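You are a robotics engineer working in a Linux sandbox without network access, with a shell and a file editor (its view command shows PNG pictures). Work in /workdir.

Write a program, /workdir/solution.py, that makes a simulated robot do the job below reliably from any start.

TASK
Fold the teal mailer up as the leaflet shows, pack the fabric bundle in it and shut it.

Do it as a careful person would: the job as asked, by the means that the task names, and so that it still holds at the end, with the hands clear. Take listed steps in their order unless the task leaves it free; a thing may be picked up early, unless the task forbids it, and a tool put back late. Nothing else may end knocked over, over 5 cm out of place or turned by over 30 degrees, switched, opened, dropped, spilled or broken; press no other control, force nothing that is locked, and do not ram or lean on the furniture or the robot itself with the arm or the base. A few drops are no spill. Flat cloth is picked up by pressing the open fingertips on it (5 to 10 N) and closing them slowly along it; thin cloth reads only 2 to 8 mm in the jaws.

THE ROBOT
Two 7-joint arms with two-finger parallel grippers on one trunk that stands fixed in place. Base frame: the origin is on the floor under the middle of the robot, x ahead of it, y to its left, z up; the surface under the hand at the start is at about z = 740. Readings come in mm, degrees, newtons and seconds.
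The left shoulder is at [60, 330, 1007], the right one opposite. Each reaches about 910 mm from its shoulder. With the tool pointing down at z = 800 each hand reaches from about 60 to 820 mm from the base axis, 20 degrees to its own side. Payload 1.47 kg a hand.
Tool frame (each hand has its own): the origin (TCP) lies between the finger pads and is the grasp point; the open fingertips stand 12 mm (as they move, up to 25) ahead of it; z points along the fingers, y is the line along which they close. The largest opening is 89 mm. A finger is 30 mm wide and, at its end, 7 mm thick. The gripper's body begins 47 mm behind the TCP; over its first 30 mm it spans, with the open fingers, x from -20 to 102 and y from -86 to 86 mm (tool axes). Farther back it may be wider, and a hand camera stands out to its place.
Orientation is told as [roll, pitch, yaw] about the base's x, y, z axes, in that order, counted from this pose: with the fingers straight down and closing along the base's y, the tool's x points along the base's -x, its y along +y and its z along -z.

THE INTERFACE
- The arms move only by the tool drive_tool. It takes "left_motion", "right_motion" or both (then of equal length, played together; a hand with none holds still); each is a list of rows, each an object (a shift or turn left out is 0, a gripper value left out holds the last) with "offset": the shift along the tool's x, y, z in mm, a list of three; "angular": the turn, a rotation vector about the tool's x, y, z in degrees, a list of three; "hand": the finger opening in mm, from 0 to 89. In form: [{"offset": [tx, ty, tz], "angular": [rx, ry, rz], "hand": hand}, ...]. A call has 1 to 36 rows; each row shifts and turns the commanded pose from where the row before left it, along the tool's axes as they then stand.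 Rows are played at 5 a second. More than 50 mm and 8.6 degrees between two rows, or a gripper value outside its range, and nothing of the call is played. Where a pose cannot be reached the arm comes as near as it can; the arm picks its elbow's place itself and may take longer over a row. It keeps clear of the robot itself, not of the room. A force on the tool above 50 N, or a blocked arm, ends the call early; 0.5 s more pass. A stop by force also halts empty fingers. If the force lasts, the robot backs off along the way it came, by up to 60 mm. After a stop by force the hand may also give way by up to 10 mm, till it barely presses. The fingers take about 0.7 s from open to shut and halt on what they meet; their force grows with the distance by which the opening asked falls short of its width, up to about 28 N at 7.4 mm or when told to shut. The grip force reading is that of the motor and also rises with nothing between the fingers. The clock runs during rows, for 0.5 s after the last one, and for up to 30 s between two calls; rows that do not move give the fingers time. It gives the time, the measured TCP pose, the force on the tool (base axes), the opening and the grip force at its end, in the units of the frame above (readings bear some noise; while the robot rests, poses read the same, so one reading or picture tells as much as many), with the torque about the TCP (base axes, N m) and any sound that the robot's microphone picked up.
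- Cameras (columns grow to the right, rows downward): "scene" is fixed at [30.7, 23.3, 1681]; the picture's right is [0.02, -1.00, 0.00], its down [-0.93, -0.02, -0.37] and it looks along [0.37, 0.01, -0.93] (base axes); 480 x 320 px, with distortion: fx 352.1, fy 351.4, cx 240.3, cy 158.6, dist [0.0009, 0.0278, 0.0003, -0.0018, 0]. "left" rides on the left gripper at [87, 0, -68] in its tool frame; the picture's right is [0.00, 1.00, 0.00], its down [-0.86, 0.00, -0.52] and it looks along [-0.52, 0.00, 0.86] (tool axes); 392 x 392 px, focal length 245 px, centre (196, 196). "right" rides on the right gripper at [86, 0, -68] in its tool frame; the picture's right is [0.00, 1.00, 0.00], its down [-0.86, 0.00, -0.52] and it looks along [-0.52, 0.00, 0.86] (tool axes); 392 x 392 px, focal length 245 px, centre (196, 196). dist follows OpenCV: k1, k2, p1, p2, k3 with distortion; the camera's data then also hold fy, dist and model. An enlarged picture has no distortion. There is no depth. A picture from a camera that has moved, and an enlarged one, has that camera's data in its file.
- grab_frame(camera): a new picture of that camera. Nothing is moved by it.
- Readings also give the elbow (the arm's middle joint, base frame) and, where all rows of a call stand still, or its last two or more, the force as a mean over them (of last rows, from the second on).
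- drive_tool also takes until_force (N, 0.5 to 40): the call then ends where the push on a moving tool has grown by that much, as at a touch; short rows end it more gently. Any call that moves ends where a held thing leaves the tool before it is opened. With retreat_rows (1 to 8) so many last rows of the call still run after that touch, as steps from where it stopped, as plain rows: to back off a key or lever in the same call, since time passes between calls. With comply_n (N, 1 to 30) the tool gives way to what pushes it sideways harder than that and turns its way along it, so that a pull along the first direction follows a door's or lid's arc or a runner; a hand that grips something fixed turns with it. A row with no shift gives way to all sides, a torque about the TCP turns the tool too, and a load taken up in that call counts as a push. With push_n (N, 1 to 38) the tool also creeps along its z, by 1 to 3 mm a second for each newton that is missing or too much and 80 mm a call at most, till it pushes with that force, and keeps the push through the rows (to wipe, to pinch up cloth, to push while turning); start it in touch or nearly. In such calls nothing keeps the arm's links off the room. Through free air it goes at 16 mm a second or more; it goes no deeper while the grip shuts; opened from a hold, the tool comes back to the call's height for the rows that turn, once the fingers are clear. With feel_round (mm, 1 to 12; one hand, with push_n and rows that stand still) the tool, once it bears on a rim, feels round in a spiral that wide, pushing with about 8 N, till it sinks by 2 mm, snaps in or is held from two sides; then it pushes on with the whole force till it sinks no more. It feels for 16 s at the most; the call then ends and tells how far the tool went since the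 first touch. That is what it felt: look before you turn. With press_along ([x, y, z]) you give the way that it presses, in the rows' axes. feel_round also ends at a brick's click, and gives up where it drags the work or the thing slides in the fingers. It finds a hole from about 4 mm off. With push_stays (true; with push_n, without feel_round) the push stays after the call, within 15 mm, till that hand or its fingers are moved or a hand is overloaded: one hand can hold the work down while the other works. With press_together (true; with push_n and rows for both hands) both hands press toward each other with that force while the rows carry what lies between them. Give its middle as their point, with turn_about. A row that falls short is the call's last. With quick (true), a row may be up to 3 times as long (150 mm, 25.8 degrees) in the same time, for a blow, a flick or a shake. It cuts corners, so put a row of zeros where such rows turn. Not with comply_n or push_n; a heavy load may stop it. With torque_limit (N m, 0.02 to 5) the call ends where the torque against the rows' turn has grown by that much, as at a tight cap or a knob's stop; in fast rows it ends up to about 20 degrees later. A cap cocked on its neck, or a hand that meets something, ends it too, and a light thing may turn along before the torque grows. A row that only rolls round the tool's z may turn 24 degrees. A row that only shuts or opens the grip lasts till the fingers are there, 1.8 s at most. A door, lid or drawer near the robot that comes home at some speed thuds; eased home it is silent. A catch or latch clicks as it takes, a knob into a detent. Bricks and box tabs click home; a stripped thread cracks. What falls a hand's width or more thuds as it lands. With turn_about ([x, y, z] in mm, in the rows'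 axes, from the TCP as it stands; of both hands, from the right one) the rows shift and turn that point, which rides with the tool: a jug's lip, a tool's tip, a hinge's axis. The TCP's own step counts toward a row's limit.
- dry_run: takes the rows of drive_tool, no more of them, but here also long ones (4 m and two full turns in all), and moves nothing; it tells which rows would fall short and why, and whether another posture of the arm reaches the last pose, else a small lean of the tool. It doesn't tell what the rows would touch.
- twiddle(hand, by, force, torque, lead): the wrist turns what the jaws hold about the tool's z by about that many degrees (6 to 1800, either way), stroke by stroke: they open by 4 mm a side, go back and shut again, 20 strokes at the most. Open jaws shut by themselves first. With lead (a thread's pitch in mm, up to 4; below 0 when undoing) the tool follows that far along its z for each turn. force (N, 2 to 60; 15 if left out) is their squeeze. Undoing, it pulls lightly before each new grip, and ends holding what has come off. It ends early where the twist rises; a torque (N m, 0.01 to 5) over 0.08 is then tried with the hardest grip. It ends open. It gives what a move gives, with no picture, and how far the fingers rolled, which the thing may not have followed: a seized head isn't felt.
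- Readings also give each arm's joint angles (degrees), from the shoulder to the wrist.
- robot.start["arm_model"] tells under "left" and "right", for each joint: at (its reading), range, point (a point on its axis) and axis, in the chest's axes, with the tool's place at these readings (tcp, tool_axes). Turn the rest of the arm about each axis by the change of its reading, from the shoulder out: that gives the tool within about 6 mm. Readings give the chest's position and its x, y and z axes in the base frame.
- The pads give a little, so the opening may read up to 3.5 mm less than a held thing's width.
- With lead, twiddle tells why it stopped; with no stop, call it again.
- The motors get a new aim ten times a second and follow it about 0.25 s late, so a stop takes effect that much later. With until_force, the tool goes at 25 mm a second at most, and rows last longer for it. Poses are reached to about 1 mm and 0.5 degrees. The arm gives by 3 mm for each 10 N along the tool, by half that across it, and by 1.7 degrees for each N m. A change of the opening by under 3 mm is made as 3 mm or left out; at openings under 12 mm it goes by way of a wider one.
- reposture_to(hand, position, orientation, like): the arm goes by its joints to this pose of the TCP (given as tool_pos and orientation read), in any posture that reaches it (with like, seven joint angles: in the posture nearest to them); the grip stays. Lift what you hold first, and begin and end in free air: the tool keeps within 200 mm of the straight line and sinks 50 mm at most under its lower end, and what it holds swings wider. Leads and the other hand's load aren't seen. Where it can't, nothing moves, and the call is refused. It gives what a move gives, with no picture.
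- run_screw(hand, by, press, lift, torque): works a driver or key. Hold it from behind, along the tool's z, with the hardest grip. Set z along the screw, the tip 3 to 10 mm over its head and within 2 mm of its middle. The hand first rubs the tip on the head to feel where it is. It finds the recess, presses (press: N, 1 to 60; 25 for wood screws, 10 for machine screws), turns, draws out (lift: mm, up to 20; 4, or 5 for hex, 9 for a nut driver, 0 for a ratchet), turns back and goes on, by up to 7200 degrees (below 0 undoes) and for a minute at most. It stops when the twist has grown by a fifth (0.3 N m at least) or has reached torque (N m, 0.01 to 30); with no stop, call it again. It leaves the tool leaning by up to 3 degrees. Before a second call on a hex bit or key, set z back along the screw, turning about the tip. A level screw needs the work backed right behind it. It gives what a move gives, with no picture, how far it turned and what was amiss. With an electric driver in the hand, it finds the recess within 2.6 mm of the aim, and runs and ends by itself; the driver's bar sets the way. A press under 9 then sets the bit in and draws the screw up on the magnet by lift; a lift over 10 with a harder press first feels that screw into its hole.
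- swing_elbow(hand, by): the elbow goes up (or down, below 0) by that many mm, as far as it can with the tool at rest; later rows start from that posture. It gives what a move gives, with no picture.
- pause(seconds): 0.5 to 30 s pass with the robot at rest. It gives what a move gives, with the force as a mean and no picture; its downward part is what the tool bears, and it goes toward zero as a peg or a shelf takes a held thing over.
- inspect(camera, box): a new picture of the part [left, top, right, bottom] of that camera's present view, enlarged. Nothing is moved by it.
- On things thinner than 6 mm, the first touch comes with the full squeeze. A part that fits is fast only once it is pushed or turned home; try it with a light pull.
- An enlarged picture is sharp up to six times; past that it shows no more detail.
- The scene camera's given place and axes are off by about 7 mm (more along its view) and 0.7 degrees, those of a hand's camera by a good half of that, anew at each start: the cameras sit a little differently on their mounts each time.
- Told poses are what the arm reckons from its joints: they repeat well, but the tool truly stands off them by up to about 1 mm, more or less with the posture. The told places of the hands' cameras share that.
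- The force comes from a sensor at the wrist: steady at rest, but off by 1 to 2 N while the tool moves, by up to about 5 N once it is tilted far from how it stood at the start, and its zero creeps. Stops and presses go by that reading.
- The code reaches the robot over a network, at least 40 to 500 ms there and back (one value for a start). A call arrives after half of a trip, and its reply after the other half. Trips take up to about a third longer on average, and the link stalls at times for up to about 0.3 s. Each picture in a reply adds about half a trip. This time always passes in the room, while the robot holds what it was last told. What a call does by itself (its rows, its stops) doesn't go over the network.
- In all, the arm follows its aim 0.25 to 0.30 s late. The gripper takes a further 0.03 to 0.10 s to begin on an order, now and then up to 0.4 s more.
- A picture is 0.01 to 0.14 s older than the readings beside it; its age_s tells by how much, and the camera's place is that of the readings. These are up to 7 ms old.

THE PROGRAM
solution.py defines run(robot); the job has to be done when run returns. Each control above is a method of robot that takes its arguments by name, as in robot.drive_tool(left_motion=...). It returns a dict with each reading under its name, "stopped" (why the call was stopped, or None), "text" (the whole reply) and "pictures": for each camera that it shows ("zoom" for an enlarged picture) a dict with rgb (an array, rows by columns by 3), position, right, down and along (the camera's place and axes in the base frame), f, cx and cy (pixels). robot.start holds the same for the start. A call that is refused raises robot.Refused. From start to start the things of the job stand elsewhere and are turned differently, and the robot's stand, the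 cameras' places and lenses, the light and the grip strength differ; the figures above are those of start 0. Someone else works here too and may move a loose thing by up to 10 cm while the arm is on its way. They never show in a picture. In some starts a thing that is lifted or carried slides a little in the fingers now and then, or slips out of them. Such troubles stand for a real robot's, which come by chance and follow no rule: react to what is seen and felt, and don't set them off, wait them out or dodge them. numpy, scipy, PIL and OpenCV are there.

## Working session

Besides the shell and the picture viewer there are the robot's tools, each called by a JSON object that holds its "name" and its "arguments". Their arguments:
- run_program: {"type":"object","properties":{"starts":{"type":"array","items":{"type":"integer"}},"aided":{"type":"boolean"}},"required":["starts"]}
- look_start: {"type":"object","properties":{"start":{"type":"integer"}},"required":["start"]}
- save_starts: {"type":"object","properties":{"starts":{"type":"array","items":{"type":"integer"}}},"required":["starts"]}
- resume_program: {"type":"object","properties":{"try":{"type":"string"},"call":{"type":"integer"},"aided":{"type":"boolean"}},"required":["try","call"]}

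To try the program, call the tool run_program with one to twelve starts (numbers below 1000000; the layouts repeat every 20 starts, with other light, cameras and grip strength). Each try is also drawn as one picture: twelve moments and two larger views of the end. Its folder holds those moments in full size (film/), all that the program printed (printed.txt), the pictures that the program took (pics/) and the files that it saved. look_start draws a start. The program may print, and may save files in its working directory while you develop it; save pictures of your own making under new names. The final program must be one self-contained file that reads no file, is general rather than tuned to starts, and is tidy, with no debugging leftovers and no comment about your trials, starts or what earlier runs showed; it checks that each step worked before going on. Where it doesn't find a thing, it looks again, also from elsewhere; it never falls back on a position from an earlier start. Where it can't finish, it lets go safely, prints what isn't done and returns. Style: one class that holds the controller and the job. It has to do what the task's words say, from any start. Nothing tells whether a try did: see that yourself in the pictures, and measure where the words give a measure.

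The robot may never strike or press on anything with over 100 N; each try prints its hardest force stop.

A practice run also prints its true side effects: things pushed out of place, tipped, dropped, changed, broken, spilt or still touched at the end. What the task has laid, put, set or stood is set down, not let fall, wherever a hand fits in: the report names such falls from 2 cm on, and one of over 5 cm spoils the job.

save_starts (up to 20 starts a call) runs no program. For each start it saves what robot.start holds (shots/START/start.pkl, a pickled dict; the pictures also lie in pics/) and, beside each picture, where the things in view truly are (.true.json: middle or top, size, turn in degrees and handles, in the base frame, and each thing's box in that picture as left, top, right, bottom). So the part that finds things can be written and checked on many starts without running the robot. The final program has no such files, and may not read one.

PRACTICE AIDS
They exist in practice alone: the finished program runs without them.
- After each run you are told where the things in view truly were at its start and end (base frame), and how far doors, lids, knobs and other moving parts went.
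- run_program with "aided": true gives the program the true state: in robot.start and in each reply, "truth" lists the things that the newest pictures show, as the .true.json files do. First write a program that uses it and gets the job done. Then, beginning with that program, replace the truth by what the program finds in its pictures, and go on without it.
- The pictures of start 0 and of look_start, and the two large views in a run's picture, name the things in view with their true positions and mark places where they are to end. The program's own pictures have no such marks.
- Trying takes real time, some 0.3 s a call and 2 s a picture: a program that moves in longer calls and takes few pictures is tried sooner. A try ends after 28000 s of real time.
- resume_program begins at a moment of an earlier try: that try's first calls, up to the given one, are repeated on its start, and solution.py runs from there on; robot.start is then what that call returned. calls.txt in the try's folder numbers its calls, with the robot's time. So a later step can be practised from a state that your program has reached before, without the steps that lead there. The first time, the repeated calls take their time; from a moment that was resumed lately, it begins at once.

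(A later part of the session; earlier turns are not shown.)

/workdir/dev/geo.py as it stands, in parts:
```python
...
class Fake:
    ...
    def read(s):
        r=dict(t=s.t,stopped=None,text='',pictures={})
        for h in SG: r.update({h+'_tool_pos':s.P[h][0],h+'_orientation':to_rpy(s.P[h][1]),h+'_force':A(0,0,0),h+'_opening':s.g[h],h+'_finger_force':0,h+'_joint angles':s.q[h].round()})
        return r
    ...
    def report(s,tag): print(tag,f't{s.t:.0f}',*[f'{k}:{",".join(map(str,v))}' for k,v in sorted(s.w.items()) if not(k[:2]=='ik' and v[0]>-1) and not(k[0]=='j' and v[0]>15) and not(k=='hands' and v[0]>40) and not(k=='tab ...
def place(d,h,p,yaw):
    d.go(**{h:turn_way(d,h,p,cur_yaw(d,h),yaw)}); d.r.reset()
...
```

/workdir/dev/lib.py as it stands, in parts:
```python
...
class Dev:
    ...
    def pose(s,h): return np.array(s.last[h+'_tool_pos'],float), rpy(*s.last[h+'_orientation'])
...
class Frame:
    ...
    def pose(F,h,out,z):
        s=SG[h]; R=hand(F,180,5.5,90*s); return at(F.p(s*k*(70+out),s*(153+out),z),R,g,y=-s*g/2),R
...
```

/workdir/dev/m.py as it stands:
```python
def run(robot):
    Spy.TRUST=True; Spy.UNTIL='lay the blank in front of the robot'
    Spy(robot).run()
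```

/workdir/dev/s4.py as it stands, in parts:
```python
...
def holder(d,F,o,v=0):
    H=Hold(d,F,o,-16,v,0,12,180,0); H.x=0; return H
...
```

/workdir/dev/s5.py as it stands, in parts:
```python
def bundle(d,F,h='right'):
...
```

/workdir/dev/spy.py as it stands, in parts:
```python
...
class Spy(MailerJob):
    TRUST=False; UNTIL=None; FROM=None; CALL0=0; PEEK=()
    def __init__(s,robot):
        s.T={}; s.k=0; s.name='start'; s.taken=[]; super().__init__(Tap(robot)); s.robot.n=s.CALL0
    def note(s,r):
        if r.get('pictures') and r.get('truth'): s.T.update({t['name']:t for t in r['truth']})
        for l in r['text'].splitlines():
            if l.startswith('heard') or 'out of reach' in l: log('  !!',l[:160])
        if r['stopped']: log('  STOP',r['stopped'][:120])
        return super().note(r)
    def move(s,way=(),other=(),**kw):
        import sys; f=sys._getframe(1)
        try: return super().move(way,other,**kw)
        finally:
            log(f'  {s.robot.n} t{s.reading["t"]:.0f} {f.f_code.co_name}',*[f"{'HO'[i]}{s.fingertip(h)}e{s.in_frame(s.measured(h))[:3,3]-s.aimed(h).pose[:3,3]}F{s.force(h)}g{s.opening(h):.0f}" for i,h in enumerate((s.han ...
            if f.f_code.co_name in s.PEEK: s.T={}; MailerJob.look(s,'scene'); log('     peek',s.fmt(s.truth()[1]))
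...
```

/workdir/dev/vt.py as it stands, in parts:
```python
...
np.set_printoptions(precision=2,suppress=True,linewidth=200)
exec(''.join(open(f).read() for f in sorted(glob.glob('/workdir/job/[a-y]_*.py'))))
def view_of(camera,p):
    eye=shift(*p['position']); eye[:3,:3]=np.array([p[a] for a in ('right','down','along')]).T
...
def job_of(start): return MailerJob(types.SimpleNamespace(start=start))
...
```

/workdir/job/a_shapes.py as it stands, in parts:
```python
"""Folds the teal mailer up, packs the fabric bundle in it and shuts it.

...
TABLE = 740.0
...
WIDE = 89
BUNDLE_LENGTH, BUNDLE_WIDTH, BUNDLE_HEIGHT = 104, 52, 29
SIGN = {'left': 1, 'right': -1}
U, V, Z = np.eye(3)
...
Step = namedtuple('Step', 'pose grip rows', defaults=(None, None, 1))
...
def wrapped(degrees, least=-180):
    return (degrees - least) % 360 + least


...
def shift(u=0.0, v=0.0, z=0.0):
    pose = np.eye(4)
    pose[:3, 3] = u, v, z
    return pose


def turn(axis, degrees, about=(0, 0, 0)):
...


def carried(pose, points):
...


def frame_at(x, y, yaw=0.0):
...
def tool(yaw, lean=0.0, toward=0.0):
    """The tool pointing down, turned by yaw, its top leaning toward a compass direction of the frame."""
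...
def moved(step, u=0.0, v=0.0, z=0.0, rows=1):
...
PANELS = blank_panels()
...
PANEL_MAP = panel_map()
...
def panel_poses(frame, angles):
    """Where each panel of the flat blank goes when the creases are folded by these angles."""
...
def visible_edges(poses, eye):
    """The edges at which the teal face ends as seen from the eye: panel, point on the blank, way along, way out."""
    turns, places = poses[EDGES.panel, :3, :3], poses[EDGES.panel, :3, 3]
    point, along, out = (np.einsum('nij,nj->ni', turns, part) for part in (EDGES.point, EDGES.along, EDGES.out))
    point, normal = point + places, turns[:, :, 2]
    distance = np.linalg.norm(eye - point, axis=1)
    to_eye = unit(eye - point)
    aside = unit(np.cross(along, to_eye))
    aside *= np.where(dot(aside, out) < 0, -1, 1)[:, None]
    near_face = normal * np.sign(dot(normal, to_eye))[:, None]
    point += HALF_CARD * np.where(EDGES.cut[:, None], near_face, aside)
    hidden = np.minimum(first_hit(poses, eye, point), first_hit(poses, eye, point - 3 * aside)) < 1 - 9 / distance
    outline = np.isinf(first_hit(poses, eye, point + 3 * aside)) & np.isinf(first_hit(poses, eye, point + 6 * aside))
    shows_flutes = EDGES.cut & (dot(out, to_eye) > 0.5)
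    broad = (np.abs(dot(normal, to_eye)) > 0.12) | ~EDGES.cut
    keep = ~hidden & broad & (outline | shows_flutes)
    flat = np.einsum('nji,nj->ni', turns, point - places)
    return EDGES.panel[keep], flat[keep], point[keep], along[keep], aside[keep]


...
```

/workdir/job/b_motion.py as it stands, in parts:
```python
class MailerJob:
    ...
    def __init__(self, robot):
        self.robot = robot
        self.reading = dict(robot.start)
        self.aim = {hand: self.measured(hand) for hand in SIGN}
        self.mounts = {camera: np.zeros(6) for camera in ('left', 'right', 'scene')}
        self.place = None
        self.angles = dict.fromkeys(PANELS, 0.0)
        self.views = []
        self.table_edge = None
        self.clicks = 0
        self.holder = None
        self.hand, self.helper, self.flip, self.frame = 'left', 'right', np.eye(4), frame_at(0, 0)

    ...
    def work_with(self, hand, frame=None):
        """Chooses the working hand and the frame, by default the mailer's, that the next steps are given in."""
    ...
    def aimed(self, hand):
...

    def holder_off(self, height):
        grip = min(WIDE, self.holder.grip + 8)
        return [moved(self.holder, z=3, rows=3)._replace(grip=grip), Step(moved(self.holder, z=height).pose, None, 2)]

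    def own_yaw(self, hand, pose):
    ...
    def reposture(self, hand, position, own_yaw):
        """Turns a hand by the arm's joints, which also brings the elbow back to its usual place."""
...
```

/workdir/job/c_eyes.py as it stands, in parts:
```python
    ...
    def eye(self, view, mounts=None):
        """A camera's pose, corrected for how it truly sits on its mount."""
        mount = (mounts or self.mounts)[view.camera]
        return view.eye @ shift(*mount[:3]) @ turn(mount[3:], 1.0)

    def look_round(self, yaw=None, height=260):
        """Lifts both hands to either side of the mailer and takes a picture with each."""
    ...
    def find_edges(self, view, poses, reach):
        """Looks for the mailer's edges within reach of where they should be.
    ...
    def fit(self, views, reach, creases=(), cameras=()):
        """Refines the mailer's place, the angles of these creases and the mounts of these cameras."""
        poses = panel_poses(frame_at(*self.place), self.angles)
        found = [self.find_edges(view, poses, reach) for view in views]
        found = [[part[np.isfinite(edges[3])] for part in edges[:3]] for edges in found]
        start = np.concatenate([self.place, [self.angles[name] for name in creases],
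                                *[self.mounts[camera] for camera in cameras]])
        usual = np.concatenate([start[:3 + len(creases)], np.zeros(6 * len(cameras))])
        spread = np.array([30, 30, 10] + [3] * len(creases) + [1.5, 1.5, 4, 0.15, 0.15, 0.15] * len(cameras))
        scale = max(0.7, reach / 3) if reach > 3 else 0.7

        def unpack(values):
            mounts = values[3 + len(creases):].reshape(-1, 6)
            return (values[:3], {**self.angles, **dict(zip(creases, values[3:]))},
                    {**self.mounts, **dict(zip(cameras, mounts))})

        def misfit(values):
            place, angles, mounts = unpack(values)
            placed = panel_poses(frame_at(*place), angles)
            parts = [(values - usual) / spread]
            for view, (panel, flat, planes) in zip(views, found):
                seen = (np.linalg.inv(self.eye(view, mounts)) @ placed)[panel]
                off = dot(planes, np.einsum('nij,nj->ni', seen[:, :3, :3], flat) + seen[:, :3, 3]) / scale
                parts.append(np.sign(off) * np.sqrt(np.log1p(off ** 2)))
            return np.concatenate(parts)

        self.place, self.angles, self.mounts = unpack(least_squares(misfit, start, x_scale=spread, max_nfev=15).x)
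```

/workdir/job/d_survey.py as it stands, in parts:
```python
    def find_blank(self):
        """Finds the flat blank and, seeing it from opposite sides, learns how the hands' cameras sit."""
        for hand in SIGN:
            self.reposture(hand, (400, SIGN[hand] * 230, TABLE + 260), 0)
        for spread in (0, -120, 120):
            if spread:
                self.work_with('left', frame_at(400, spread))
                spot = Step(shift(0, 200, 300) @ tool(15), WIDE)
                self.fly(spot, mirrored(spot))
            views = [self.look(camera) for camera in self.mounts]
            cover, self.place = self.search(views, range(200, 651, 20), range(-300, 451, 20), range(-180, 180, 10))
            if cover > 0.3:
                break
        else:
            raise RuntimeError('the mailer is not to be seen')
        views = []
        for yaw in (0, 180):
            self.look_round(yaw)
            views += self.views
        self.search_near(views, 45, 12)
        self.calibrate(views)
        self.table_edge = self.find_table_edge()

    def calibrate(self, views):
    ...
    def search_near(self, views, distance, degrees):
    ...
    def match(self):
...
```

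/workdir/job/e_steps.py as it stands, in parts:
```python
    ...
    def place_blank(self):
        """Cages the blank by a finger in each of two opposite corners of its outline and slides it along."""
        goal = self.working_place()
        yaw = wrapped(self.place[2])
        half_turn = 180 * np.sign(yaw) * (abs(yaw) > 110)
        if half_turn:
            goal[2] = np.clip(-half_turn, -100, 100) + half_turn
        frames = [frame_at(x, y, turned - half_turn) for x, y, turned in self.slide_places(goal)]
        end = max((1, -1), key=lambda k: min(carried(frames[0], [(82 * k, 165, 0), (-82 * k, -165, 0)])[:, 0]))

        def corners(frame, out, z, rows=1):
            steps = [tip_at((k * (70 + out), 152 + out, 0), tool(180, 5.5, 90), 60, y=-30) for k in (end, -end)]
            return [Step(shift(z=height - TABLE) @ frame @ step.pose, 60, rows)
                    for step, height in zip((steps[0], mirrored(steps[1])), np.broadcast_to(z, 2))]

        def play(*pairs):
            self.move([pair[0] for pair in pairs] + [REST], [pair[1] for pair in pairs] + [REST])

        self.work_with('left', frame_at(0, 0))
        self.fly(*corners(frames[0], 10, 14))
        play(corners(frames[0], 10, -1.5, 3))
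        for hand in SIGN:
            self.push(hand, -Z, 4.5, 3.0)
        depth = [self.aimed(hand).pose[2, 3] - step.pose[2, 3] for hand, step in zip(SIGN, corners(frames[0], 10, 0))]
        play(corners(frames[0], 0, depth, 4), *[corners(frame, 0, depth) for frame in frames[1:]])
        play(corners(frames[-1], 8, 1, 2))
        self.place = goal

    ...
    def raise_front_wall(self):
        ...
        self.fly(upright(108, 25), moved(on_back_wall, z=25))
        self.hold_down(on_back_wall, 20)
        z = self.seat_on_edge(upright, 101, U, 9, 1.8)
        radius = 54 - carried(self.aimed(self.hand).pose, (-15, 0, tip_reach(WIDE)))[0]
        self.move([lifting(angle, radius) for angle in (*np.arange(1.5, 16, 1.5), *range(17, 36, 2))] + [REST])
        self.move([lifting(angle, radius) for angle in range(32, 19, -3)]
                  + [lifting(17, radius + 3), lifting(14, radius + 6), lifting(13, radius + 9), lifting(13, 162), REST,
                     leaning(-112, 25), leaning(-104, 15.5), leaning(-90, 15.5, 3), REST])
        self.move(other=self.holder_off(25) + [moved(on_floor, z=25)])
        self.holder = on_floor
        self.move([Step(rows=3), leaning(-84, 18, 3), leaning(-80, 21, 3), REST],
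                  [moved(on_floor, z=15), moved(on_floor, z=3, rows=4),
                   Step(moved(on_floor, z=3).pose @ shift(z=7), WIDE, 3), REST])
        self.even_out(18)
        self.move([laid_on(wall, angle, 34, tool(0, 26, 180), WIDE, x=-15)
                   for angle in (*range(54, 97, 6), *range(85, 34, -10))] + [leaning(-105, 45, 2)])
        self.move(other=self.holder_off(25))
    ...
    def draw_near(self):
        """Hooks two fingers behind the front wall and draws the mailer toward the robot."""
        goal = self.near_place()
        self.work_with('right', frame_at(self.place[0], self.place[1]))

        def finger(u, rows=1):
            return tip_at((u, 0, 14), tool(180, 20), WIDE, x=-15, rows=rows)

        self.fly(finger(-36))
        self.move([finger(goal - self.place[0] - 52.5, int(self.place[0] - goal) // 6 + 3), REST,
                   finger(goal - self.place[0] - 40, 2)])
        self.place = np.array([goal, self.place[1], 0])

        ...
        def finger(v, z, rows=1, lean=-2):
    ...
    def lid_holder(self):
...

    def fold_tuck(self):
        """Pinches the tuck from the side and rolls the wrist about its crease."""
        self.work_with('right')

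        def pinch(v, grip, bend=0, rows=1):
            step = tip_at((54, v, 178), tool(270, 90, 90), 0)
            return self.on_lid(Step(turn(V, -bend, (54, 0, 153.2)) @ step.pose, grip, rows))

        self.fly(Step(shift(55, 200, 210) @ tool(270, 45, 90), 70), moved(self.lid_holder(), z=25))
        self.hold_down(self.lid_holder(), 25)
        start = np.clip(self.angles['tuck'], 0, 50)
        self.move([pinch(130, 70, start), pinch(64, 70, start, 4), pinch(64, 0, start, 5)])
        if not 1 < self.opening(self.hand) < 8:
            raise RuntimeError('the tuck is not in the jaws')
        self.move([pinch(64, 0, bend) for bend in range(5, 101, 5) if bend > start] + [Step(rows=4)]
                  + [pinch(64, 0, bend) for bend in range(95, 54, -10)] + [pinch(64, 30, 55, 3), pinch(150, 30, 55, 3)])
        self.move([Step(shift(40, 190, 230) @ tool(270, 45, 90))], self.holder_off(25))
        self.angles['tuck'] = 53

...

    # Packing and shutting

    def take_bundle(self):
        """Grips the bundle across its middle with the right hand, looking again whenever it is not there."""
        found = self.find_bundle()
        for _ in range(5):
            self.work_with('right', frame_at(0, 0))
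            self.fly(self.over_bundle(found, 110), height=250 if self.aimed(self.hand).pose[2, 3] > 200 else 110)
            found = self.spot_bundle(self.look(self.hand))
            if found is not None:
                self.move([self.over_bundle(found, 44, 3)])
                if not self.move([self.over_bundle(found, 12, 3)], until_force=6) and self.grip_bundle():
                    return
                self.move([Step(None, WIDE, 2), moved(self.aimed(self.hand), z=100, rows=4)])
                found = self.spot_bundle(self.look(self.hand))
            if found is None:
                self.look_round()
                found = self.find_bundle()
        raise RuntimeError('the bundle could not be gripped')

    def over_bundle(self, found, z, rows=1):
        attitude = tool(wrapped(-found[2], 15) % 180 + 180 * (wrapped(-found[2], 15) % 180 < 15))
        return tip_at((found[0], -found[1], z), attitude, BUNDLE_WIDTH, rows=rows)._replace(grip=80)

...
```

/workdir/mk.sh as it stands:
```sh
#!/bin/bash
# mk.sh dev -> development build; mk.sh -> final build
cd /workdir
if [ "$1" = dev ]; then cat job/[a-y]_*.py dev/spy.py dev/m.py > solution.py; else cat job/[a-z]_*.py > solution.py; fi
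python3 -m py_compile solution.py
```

```bash
cd /workdir; cat > dev/v5.py <<'E'
exec(open('/workdir/dev/vt.py').read())
ims=[]
for st in (2,3,12):
    S=pickle.load(open(f'runs/054_start{st}/sv01.pkl','rb'))
    J=job_of(pickle.load(open('/workdir/shots/0/start.pkl','rb')))
    tk=[(c,p) for c,p in S['taken'] if c!='scene']
    vs=[view_of(c,p) for c,p in tk]
    for use in (vs[-4:],vs):
        J.mounts={c:np.zeros(6) for c in J.mounts}
        J.place=S['truth'][0].copy(); J.calibrate(use)
        for i in range(3): J.fit(use,3,cameras=tuple(SIGN))
        print(st,J.place-S['truth'][0],J.mounts['left'],J.mounts['right'])
        pl=J.place.copy(); out=[]
        for v in vs:
            J.place=pl.copy(); J.views=[v]; m0=J.match()
            for r in (8,5,3,3): J.fit([v],r)
            off=J.find_edges(v,panel_poses(frame_at(*J.place),J.angles),3)[3]; off=off[np.isfinite(off)]
            print('    ',v.camera,J.place-pl,round(m0,2),round(J.match(),2),'bias %.2f sd %.2f'%(np.median(off),off.std()))
E
python3 dev/v5.py 2>&1 | grep -v -i warn
```

```text
2 [-2.4  -2.29 -0.74] [  4.63  -4.21 -10.62  -0.13  -0.23   0.96] [ 6.37 -2.34  4.22 -0.11 -0.48  0.23]
     left [-0.11 -0.81 -0.  ] 0.94 0.95 bias 0.03 sd 0.48
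     right [-0.47  3.19  0.22] 0.33 0.93 bias -0.02 sd 0.82
     left [ 0.17 -0.19  0.02] 0.96 0.97 bias -0.01 sd 0.46
     right [-0.29  4.44  0.28] 0.45 0.81 bias -0.45 sd 1.14
     left [ 0.08 -0.21  0.  ] 0.96 0.96 bias 0.01 sd 0.53
     right [-0.16  0.28 -0.06] 0.94 0.96 bias -0.04 sd 0.76
2 [-1.51 -2.68 -0.41] [  3.75  -4.16 -10.62  -0.12  -0.05   0.7 ] [-3.35 -0.37  3.31  0.21  0.23  0.47]
     left [ 0.06 -0.57 -0.01] 0.94 0.95 bias 0.03 sd 0.48
     right [0.31 0.27 0.15] 0.98 0.98 bias 0.01 sd 0.38
     left [-0.06  0.28  0.01] 0.97 0.97 bias -0.00 sd 0.47
     right [0.03 0.11 0.06] 0.97 0.97 bias -0.07 sd 0.65
     left [-0.04 -0.13 -0.  ] 0.96 0.96 bias 0.01 sd 0.54
     right [-0.65  5.75 -0.31] 0.38 0.85 bias -0.49 sd 1.06
3 [0.8  1.33 0.05] [  1.28  -0.11 -14.63  -0.45   0.01  -0.08] [ 2.23  0.55  3.7  -0.39  0.26 -0.27]
     left [-1.06 -1.75  0.14] 0.91 0.99 bias -0.01 sd 0.51
     right [-1.1   0.91  0.08] 0.97 0.99 bias 0.02 sd 0.55
     left [-0.18 -0.58  0.04] 0.94 0.95 bias -0.02 sd 0.44
     right [ 0.18  0.66 -0.03] 0.99 0.99 bias -0.03 sd 0.46
     left [-0.2  -0.76  0.06] 0.98 0.98 bias -0.03 sd 0.54
     right [ 0.64  0.89 -0.16] 0.93 0.93 bias -0.00 sd 0.44
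3 [0.59 1.1  0.03] [  2.37   1.37 -14.77  -0.28  -0.1   -0.03] [ 2.22  0.61  3.94 -0.37  0.2  -0.22]
     left [-0.67 -0.91  0.06] 0.98 0.99 bias 0.02 sd 0.48
     right [-0.55  0.7   0.04] 0.99 0.99 bias 0.02 sd 0.54
     left [ 0.16 -0.23  0.04] 0.95 0.95 bias -0.00 sd 0.43
     right [ 0.59  0.51 -0.07] 0.99 0.99 bias -0.05 sd 0.48
     left [-0.31 -0.87  0.03] 0.98 0.99 bias -0.02 sd 0.54
     right [ 1.11  1.49 -0.2 ] 0.89 0.93 bias -0.01 sd 0.46
12 [-0.28 -0.52 -0.39] [ 1.5   0.27 -0.17  0.01  0.16 -0.04] [-4.93  2.62 -2.4   0.05 -0.12  0.19]
     left [-0.83  0.45 -0.05] 0.96 0.99 bias 0.04 sd 0.54
     right [ 0.63  1.58 -0.07] 0.94 0.95 bias 0.01 sd 0.43
     left [-0.03 -0.01 -0.  ] 1.0 1.0 bias -0.00 sd 0.45
     right [-0.08  0.11  0.  ] 0.96 0.96 bias -0.01 sd 0.46
     left [ 0.03 -0.06  0.01] 0.93 0.92 bias 0.05 sd 0.74
     right [-0.01  0.01 -0.  ] 0.98 0.98 bias 0.01 sd 0.66
12 [-0.36 -0.43 -0.32] [ 1.25  0.9  -0.17  0.09  0.2  -0.09] [-5.45  1.5  -1.96 -0.1  -0.08  0.12]
     left [-0.54  0.23 -0.09] 0.98 1.0 bias 0.04 sd 0.49
     right [ 0.23  0.82 -0.06] 0.95 0.95 bias 0.01 sd 0.45
     left [ 0.22 -0.15 -0.03] 1.0 1.0 bias -0.01 sd 0.44
     right [-0.2  -0.29  0.  ] 0.95 0.96 bias -0.00 sd 0.45
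     left [ 0.14 -0.12 -0.02] 0.93 0.92 bias 0.07 sd 0.73
     right [-0.14  0.09  0.02] 0.98 0.98 bias -0.00 sd 0.69
```

```bash
cd /workdir; python3 - <<'E'
p='job/c_eyes.py'; s=open(p).read()
s=s.replace('''        """A camera's pose, corrected for how it truly sits on its mount."""
        mount = (mounts or self.mounts)[view.camera]
        return view.eye @ shift(*mount[:3]) @ turn(mount[3:], 1.0)''','''        """A camera's pose, corrected for how it truly sits on its mount and for what its arm misjudges."""
        mount = (mounts or self.mounts)[view.camera]
        return shift(*mount[6:]) @ view.eye @ shift(*mount[:3]) @ turn(mount[3:6], 1.0)''')
s=s.replace("np.zeros(6 * len(cameras))","np.zeros(len(MOUNT_SPREAD) * len(cameras))").replace("[1.5, 1.5, 4, 0.15, 0.15, 0.15] * len(cameras)","MOUNT_SPREAD * len(cameras)").replace("reshape(-1, 6)","reshape(-1, len(MOUNT_SPREAD))")
open(p,'w').write(s)
p='job/b_motion.py'; s=open(p).read()
s=s.replace("np.zeros(6) for camera","np.zeros(len(MOUNT_SPREAD)) for camera"); open(p,'w').write(s)
p='job/a_shapes.py'; s=open(p).read()
s=s.replace("SIGN = {","MOUNT_SPREAD = [1.5, 1.5, 4, 0.15, 0.15, 0.15, 0.5, 0.5]\nSIGN = {"); open(p,'w').write(s)
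p='job/d_survey.py'; s=open(p).read()
s=s.replace('''        views = []
        for yaw in (0, 180):''','''        views = [view for view in views if view.camera in SIGN]
        for yaw in (0, 180):''').replace("self.search_near(views, 45, 12)","self.search_near(views[2:], 45, 12)"); open(p,'w').write(s)
E
sed -i 's/np.zeros(6)/np.zeros(8)/; s/for use in (vs\[-4:\],vs)/for use in (vs,)/' dev/v5.py; python3 dev/v5.py 2>&1 | grep -v -i warn; cat dev/geo.py | head -60
```

```text
2 [-1.59 -1.01 -0.39] [  3.52  -4.01 -10.69  -0.1   -0.02   0.69  -0.11   1.79] [ 1.9   0.23  0.98  0.22 -0.11  0.24  0.11 -1.79]
     left [ 0.12 -0.51  0.  ] 0.94 0.95 bias 0.03 sd 0.49
     right [-0.06  0.31  0.11] 0.98 0.98 bias 0.02 sd 0.34
     left [-0.02  0.32  0.  ] 0.97 0.96 bias -0.01 sd 0.46
     right [-0.02 -0.17  0.03] 0.98 0.98 bias -0.01 sd 0.56
     left [-0.02 -0.   -0.  ] 0.96 0.96 bias 0.02 sd 0.53
     right [ 0.02  0.09 -0.05] 0.91 0.92 bias 0.03 sd 0.75
3 [ 0.68  1.33 -0.03] [  2.18   1.82 -15.09  -0.22  -0.12   0.07   0.47   0.88] [ 2.09  1.55  3.52 -0.28  0.26 -0.21 -0.47 -0.88]
     left [-0.51 -0.23  0.01] 0.99 1.0 bias 0.02 sd 0.47
     right [-0.54  0.48  0.01] 0.98 0.99 bias 0.03 sd 0.47
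     left [0.34 0.09 0.  ] 0.94 0.95 bias 0.00 sd 0.42
     right [ 0.24 -0.22 -0.01] 0.99 0.99 bias -0.01 sd 0.45
     left [-0.01  0.02 -0.02] 0.99 0.99 bias -0.00 sd 0.55
     right [ 0.22  0.13 -0.14] 0.93 0.93 bias -0.01 sd 0.47
12 [-0.41 -0.55 -0.14] [ 0.87  0.8  -0.21  0.07  0.28 -0.26 -0.55  0.16] [-6.01  2.27 -2.19 -0.01  0.03 -0.03  0.55 -0.16]
     left [-0.42  0.08 -0.06] 0.98 0.99 bias 0.04 sd 0.53
     right [-0.01  0.62 -0.06] 0.95 0.95 bias 0.01 sd 0.44
     left [ 0.17  0.04 -0.01] 1.0 1.0 bias 0.00 sd 0.43
     right [ 0.06 -0.36  0.03] 0.96 0.96 bias 0.00 sd 0.46
     left [0.02 0.01 0.  ] 0.93 0.93 bias 0.06 sd 0.73
     right [-0.01 -0.07  0.02] 0.98 0.98 bias 0.01 sd 0.66
"offline clearance / reach checker"
import sys; sys.path.insert(0,'/workdir/dev')
from lib import *
import kin, warnings; warnings.simplefilter('ignore')
from scipy.spatial import cKDTree as KD
from functools import lru_cache
def shell(x,y,z,st=4):
    G=np.stack(np.meshgrid(*[np.linspace(a,b,max(2,int(abs(b-a)/st)+2)) for a,b in (x,y,z)],indexing='ij'),-1)
    m=np.ones(G.shape[:3],bool); m[1:-1,1:-1,1:-1]=False; return G[m]
@lru_cache(None)
def parts(g):
    t=tipz(g); f=[];k=[]
    for s in np.arange(0,92,3):
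        w=15 if s<37 else 20
        for sg in (-1,1): (f if s<37 else k).append(shell((-w,w),(sg*(g/2 if s<60 else 10),sg*(g/2+min(41.5,6+.5*s))),(t-s,t-s),3))
    b=[shell((-20,20),(-40,40),(-47,-65))]
    for z in np.arange(65,172,5):
        w=np.interp(z,(65,130),(24,37.5)); q=shell((-w,w),(-55,55),(-z,-z),5); b.append(q[(abs(q[:,0])>w-1)|(abs(q[:,1])>54)|(z==65)])
    b.append(shell((-48,-20),(-17,17),(-75,-120)))
    b.append(np.array([(44*np.cos(a),44*np.sin(a),-z) for z in range(172,290,6) for a in np.linspace(0,6.28,40)]))
    c=[shell((72,102),(-15,15),(-53,-85))]+[shell((x-4,x+4),(-5,5),(z,z)) for x,z in zip(np.linspace(80,37,14),np.linspace(-80,-140,14))]
    return dict(finger=np.vstack(f),knuckle=np.vstack(k),body=np.vstack(b),camera=np.vstack(c))
def cloud(p,R,g): return {n:p+q@R.T for n,q in parts(int(round(g))).items()}
def poly(P,st=2.5):
    P=np.array(P,np.float32); lo,hi=P.min(0),P.max(0)
    G=np.stack(np.meshgrid(np.linspace(lo[0],hi[0],int((hi[0]-lo[0])/st)+2),np.linspace(lo[1],hi[1],int((hi[1]-lo[1])/st)+2)),-1).reshape(-1,2)
    G=np.array([q for q in G if cv2.pointPolygonTest(P,(float(q[0]),float(q[1])),True)>-.1]); return np.c_[G,np.full(len(G),1.5)]
rect=lambda a,b,c,d:[(a,c),(b,c),(b,d),(a,d)]
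PAN={'base':(None,None,None,rect(-54,54,-103,103)),'FW':('base',(-54,0),(0,1,0),rect(-101,-54,-101,101)),'BW':('base',(54,0),(0,-1,0),rect(54,101,-101,101)),
 'L':('BW',(101,0),(0,-1,0),rect(101,205.7,-93.5,93.5)),'TF':('L',(205.7,0),(0,-1,0),[(205.7,-88),(230,-88),(243,-82),(248,-70),(248,70),(243,82),(230,88),(205.7,88)])}
for n,s in (('L',1),('R',-1)):
    ear=lambda k:[(k*58,s*100),(k*100,s*100),(k*98,s*126),(k*83,s*152),(k*61,s*152)]
    PAN.update({n+'FE':('FW',(0,s*99.8),(s,0,0),ear(-1)),n+'BE':('BW',(0,s*99.8),(s,0,0),ear(1)),
     n+'LW':('L',(0,s*92),(s,0,0),[(106,s*92),(110,s*100),(116,s*110),(126,s*120),(150,s*132),(188,s*132),(201,s*118),(201,s*92)]),
     n+'OW':('base',(0,s*103.2),(s,0,0),rect(-56,56,s*103.2,s*150.2)),n+'WT':(n+'OW',(0,s*150.2),(s,0,0),rect(-54,54,s*150.2,s*157)),
     n+'IW':(n+'WT',(0,s*157),(s,0,0),[(-53,s*157),(53,s*157),(49,s*204),(38,s*207),(-38,s*207),(-49,s*204)])})
PTS={n:poly(v[3]) for n,v in PAN.items()}
def panels(ang,F):
    T={}; out={}
    for n,(par,P,ax,_) in PAN.items():
        if par is None: T[n]=(F.M,F.o)
        else:
            Q=rot(ax,ang.get(n,0)); P=A(*P,1.5); R,t=T[par]; T[n]=(R@Q,R@(P-Q@P)+t)
        out[n]=PTS[n]@T[n][0].T+T[n][1]
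    return out
def gap(a,b): return KD(b).query(a)[0].min()
def box_gap(C,ang,F,skip=()):
    P=panels(ang,F); t={n:KD(c) for n,c in C.items()}
    return min((t[n].query(q)[0].min()-1.5,n,m) for n in C for m,q in P.items() if (n,m) not in skip and m not in skip)
class Fake:
    fake=True
    def __init__(s):
        s.q={h:kin.ik(h,A(400,SG[h]*230,980),R0,[18,-10,0,130,0,60,-162])[0] for h in SG}; s.P={h:(A(400,SG[h]*230,980),R0) for h in SG}; s.g={h:89 for h in SG}
        s.t=0; s.reset(); s.start=s.read()
    box=None
    def setbox(s,ang,F,skip=()):
        P={n:q for n,q in panels(ang,F).items() if n not in skip}; s.box=(KD(np.vstack(list(P.values()))),np.concatenate([[n]*len(q) for n,q in P.items()]))
    def reset(s): s.w={}
    def worst(s,k,v):
        if k not in s.w or v<s.w[k]: s.w[k]=v
```

```bash
cd /workdir; sed -n 60,200p dev/geo.py; cat dev/kin.py | head -50
```

```text
        if k not in s.w or v<s.w[k]: s.w[k]=v
    def read(s):
        r=dict(t=s.t,stopped=None,text='',pictures={})
        for h in SG: r.update({h+'_tool_pos':s.P[h][0],h+'_orientation':to_rpy(s.P[h][1]),h+'_force':A(0,0,0),h+'_opening':s.g[h],h+'_finger_force':0,h+'_joint angles':s.q[h].round()})
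        return r
    def drive_tool(s,left_motion=None,right_motion=None,**kw):
        M={h:m for h,m in (('left',left_motion),('right',right_motion)) if m}
        for i in range(len(next(iter(M.values())))):
            for h,m in M.items():
                p,R=s.P[h]; s.P[h]=(p+R@A(*m[i]['offset']),R@Rot.from_rotvec(m[i]['angular'],degrees=True).as_matrix()); s.g[h]=m[i].get('hand',s.g[h])
                s.q[h],ep,er=kin.ik(h,*s.P[h],s.q[h],45); lo,hi=np.array(kin.S['arm_model'][h]['range']).T; mg=np.minimum(s.q[h]-lo,hi-s.q[h])
                s.worst('ik '+h[0],(-round(ep+er,1),)); s.worst('joint '+h[0],(round(mg.min()),int(mg.argmin())+1))
            C={h:cloud(*s.P[h],s.g[h]) for h in SG}; s.t+=.2
            if np.linalg.norm(s.P['left'][0]-s.P['right'][0])<330:
                t={n:KD(c) for n,c in C['left'].items()}
                s.worst('hands',min((round(t[n].query(c[::2])[0].min()),n,m) for n in t for m,c in C['right'].items()))
            if s.box:
                for h in M:
                    for n,c in C[h].items():
                        D,I=s.box[0].query(c[::2],distance_upper_bound=9)
                        for m in set(s.box[1][I[D<9]]): s.worst(f'{h[0]}.{n}-{m}',(round(D[D<9][s.box[1][I[D<9]]==m].min()-1.5),))
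            for h in SG: s.worst('table',min((round(c[:,2].min()-740),h[0],n) for n,c in C[h].items() if n!='finger'))
        s.t+=1; return s.read()
    def reposture_to(s,hand,position,orientation,like):
        s.P[hand]=(A(*position),rpy(*orientation)); s.q[hand]=kin.ik(hand,*s.P[hand],like)[0]; s.t+=3; return s.read()
    def report(s,tag): print(tag,f't{s.t:.0f}',*[f'{k}:{",".join(map(str,v))}' for k,v in sorted(s.w.items()) if not(k[:2]=='ik' and v[0]>-1) and not(k[0]=='j' and v[0]>15) and not(k=='hands' and v[0]>40) and not(k=='table' and v[0]>30)]); s.reset()
def place(d,h,p,yaw):
    d.go(**{h:turn_way(d,h,p,cur_yaw(d,h),yaw)}); d.r.reset()
def offline(*files):
    G=dict(globals())
    for f in files: exec(open('/workdir/dev/'+f).read(),G)
    import lib
    nop=lambda *a,**k: None
    G.update(push_to=nop,bear=nop,rep=lambda d,F,tag,*a:d.r.report(tag),base=lambda d,F=None:d.F,variant=lambda:0); lib.Hold.firm=nop; lib.Dev.look=nop
    d=Dev(Fake()); return G,d
import pickle, numpy as np
from lib import *
S=pickle.load(open('/workdir/shots/1/start.pkl','rb'))
CH=A(0,0,1007)
def fk(h,q):
    m=S['arm_model'][h]; R=np.eye(3); t=np.zeros(3); P=[];W=[]
    for i in range(7):
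        p=R@A(*m['point'][i])+t; w=R@A(*m['axis'][i]); P.append(p+CH); W.append(w)
        Q=rot(w,q[i]-m['at'][i]); R=Q@R; t=Q@(t-p)+p
    return R@A(*m['tcp'])+t+CH, R@np.array(m['tool_axes']).T, np.array(P), np.array(W)
NOM={'left':A(30,-5,0,112,0,72,-150),'right':A(30,-5,0,112,0,72,-150)}
def ik(h,p,R,q0,it=200):
    m=S['arm_model'][h]; lo,hi=np.array(m['range']).T; q=np.array(q0,float)
    for k in range(it):
        t,Q,P,W=fk(h,q)
        e=np.r_[(p-t)/300,Rot.from_matrix(R@Q.T).as_rotvec()]
        if np.abs(e).max()<2e-4 and k>5: break
        J=np.vstack([np.cross(W,t-P).T/300,W.T])
        Ji=J.T@np.linalg.inv(J@J.T+1e-3*np.eye(6))
        z=(q-(lo+hi)/2)/((hi-lo)/2); push=-0.02*z**7 if k<it-30 else 0*z
        dq=Ji@e+(np.eye(7)-Ji@J)@push
        q=np.clip(q+np.degrees(dq)*min(1,.3/max(1e-9,np.abs(dq).max())),lo,hi)
    return q,np.linalg.norm(p-t),np.degrees(np.linalg.norm(e[3:]))
def track(h,poses,q0):
    q=np.array(q0,float); p,R=fk(h,q)[:2]; out=[]
    for p1,R1 in poses:
        rv=Rot.from_matrix(R.T@R1).as_rotvec(); n=max(1,int(max(np.linalg.norm(p1-p)/60,np.degrees(np.linalg.norm(rv))/15)))
        for i in range(1,n+1): q,ep,er=ik(h,p+(p1-p)*i/n,R@Rot.from_rotvec(rv*i/n).as_matrix(),q,60)
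        out.append((q.copy(),ep,er)); p,R=p1,R1
    return out
```

```bash
cd /workdir; python3 - <<'E'
p='job/e_steps.py'; s=open(p).read()
s=s.replace("        end = max((1, -1), key=lambda k: min(carried(frames[0], [(82 * k, 165, 0), (-82 * k, -165, 0)])[:, 0]))\n","        end = 1 if yaw > half_turn else -1\n")
s=s.replace('''        attitude = tool(wrapped(-found[2], 15) % 180 + 180 * (wrapped(-found[2], 15) % 180 < 15))
''','''        attitude = tool(15 + (-found[2] - 15) % 180)
''')
open(p,'w').write(s)
E
cat > dev/off.py <<'E'
"offline kinematic run of the real program"
import sys; sys.path.insert(0,'/workdir/dev')
import geo,kin,json,glob,numpy as np
from scipy.spatial import cKDTree as KD
G={}; exec(''.join(open(f).read() for f in sorted(glob.glob('/workdir/job/[a-y]_*.py'))),G); globals().update({k:v for k,v in G.items() if k[:2]!='__'})
class Refused(Exception): pass
class Off(MailerJob):
    def __init__(s,st):
        r=geo.Fake(); r.Refused=Refused; super().__init__(r)
        T={t['name']:t for f in glob.glob(f'/workdir/shots/{st}/pics/*.true.json') for t in json.load(open(f))['things']}
        m=T['teal mailer']; s.place=np.array([*m['centre'][:2],wrapped(m['yaw']+90)]); b=T['fabric bundle']; s.bundle=np.array([*b['centre'][:2],b['yaw']])
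        s.table_edge={0:165,3:185}.get(st,237 if s.place[0]>352 else 200); s.packed=False
    def find_blank(s):
        for hand in SIGN: s.reposture(hand,(400,SIGN[hand]*230,TABLE+260),0)
        for yaw in (0,180): s.look_round(yaw)
        s.robot.report('find')
    def look(s,c): return None
    def survey(s,c=()): s.look_round()
    def push(s,*a): pass
    def even_out(s,*a): pass
    def overbend(s,*a): pass
    def spot_bundle(s,v,base=0): return s.bundle
    def grip_bundle(s): s.move([Step(None,52)]); return True
    def park_bundle(s):
        super().park_bundle(); s.bundle=np.array([*s.aim['right'][:2,3],s.bundle[2]])
    def pack_bundle(s): super().pack_bundle(); s.packed=True
    def bundle_packed(s): return s.packed
    def opening(s,h): return max(3,super().opening(h))
    def fly(s,*a,**k):
        m=(PANEL_MAP>=0); ij=np.argwhere(m)[::7]; P=np.c_[ij[:,1]-260,ij[:,0]-260,np.full(len(ij),1.5)]; idx=PANEL_MAP[ij[:,0],ij[:,1]]
        po=panel_poses(frame_at(*s.place),s.angles)[idx]; W=np.einsum('nij,nj->ni',po[:,:3,:3],P)+po[:,:3,3]
        s.robot.box=(KD(W),np.array([''.join(w[0] for w in n.split()).upper() for n in PANELS])[idx])
        super().fly(*a,**k); s.robot.box=None
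    def carry_out(s,name,*a):
        super().carry_out(name,*a); s.robot.report(name[:22])
        if name.startswith('lay') and SHORT: raise SystemExit
st=int(sys.argv[1]); SHORT=len(sys.argv)>2
J=Off(st); print('==',st,J.place,J.bundle); J.run()
E
nproc; (time python3 dev/off.py 2) 2>&1 | cut -c1-260
```

```text
2
== 2 [419.  33. 101.] [ 565. -135.  -44.]
find t21 joint l:12,7 joint r:12,7
clear the bundle out o t45
lay the blank in front t72 joint l:9,7 joint r:14,4
raise the front wall t113 hands:31,finger,finger table:18,r,camera
crease the front wall t134 hands:5,body,body table:19,r,camera
draw the mailer near t145 hands:10,knuckle,knuckle r.finger-F:1
fold the back wall t176 hands:37,knuckle,knuckle joint r:13,4 table:19,r,camera
fold the right ears t208 hands:37,body,body ik r:-13.2 joint r:0,5 table:26,l,knuckle
fold the left ears t249 hands:37,body,body ik l:-72.0 joint l:0,5 joint r:13,5 table:26,r,knuckle
raise the left wall t281 joint l:13,5 table:26,r,knuckle
roll the left wall in t312 hands:21,knuckle,body joint l:6,4 table:26,r,knuckle
raise the right wall t349 joint r:11,4 table:26,l,knuckle
roll the right wall in t380 hands:21,body,knuckle joint r:6,4 table:26,l,knuckle
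fold the tuck t410 hands:14,body,finger l.body-T:0 table:28,l,knuckle
fold the right wing t438 hands:37,body,finger l.body-T:0 table:28,l,knuckle
fold the left wing t473 hands:37,finger,body r.body-T:0 table:28,r,knuckle
lean the lid back t491 hands:8,finger,body joint l:13,4 r.body-T:0 table:28,r,knuckle
pack the bundle t515 hands:1,body,camera joint r:9,4
shut the lid t548 hands:32,knuckle,body ik l:-1.4 joint l:0,7 table:28,r,camera
The mailer is folded, packed and shut.

real	4m56.861s
user	4m56.492s
sys	0m0.397s
```

```bash
cd /workdir; python3 - <<'E'
p='job/b_motion.py'; s=open(p).read()
s=s.replace('''    def holder_off(self, height):
        grip = min(WIDE, self.holder.grip + 8)
        return [moved(self.holder, z=3, rows=3)._replace(grip=grip), Step(moved(self.holder, z=height).pose, None, 2)]
''','''    def holder_off(self, u=0, z=25):
        grip = min(WIDE, self.holder.grip + 8)
        return [moved(self.holder, z=3, rows=3)._replace(grip=grip), Step(moved(self.holder, u, 0, z).pose, None, 2)]

    def helper_aside(self):
        self.move(other=[moved(self.aimed(self.helper), v=-280 - self.aimed(self.helper).pose[1, 3])])
''')
open(p,'w').write(s)
p='job/e_steps.py'; s=open(p).read()
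s=s.replace("holder_off(25)","holder_off()")
a=s.index("    def fold_tuck"); b=s.index("    # Packing and shutting")
t=s[a:b].replace("holder_off()","holder_off(-20, 60)").replace("moved(self.lid_holder(), z=25)","moved(self.lid_holder(), -20, 0, 60)")
s=s[:a]+t+s[b:]
s=s.replace('''        self.fly(finger(-36))
''','''        self.helper_aside()
        self.fly(finger(-36))
''')
s=s.replace('''            self.work_with('right', frame_at(0, 0))
            self.fly(self.over_bundle''','''            self.work_with('right', frame_at(0, 0))
            self.helper_aside()
            self.fly(self.over_bundle''')
open(p,'w').write(s)
p='dev/spy.py'; s=open(p).read()
s=s.replace("TRUST=False; UNTIL","STATE=None; TRUST=False; UNTIL")
s=s.replace('''    def find_blank(s):
''','''    def find_blank(s):
        if s.STATE:
            s.__dict__.update(s.STATE); s.views=[s.look(h) for h in SIGN]; return
''')
open(p,'w').write(s)
E
cat > dev/res.py <<'E'
"res.py run_dir k FROM [UNTIL] [opts] -> dev/m.py for resume_program"
import sys,pickle,numpy as np,subprocess
d,k,FROM=sys.argv[1:4]; S=pickle.load(open(f'/workdir/runs/{d}/sv{int(k):02d}.pkl','rb')); st=S['after']
opts=sys.argv[4] if len(sys.argv)>4 else ''
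if 'TRUST=True' in opts: st['place']=S['truth'][0]; st['angles'].update(S['truth'][1])
st['angles']={a:float(b) for a,b in st['angles'].items()}; st['table_edge']=float(st['table_edge'])
open('/workdir/dev/m.py','w').write(f"from numpy import array\ndef run(robot):\n    Spy.STATE={st!r}\n    Spy.FROM={FROM!r}; Spy.CALL0={S['call']}\n    {opts}\n    Spy(robot).run()\n")
subprocess.run(['/workdir/mk.sh','dev']); print('try',d,'call',S['call'])
E
cat > dev/m.py <<'E'
def run(robot):
    Spy.TRUST=True
    Spy(robot).run()
E
./mk.sh dev; head -5 runs/054_start12/calls.txt | cut -c1-120; sed -n 14,18p runs/054_start12/calls.txt | cut -c1-120
```

```text
1 1.2 s reposture_to
2 3.3 s reposture_to
3 3.6 s grab_frame
4 3.9 s grab_frame
5 4.3 s grab_frame
14 25.4 s drive_tool
15 25.7 s grab_frame
16 26.0 s grab_frame
17 29.1 s grab_frame
18 32.0 s drive_tool
```

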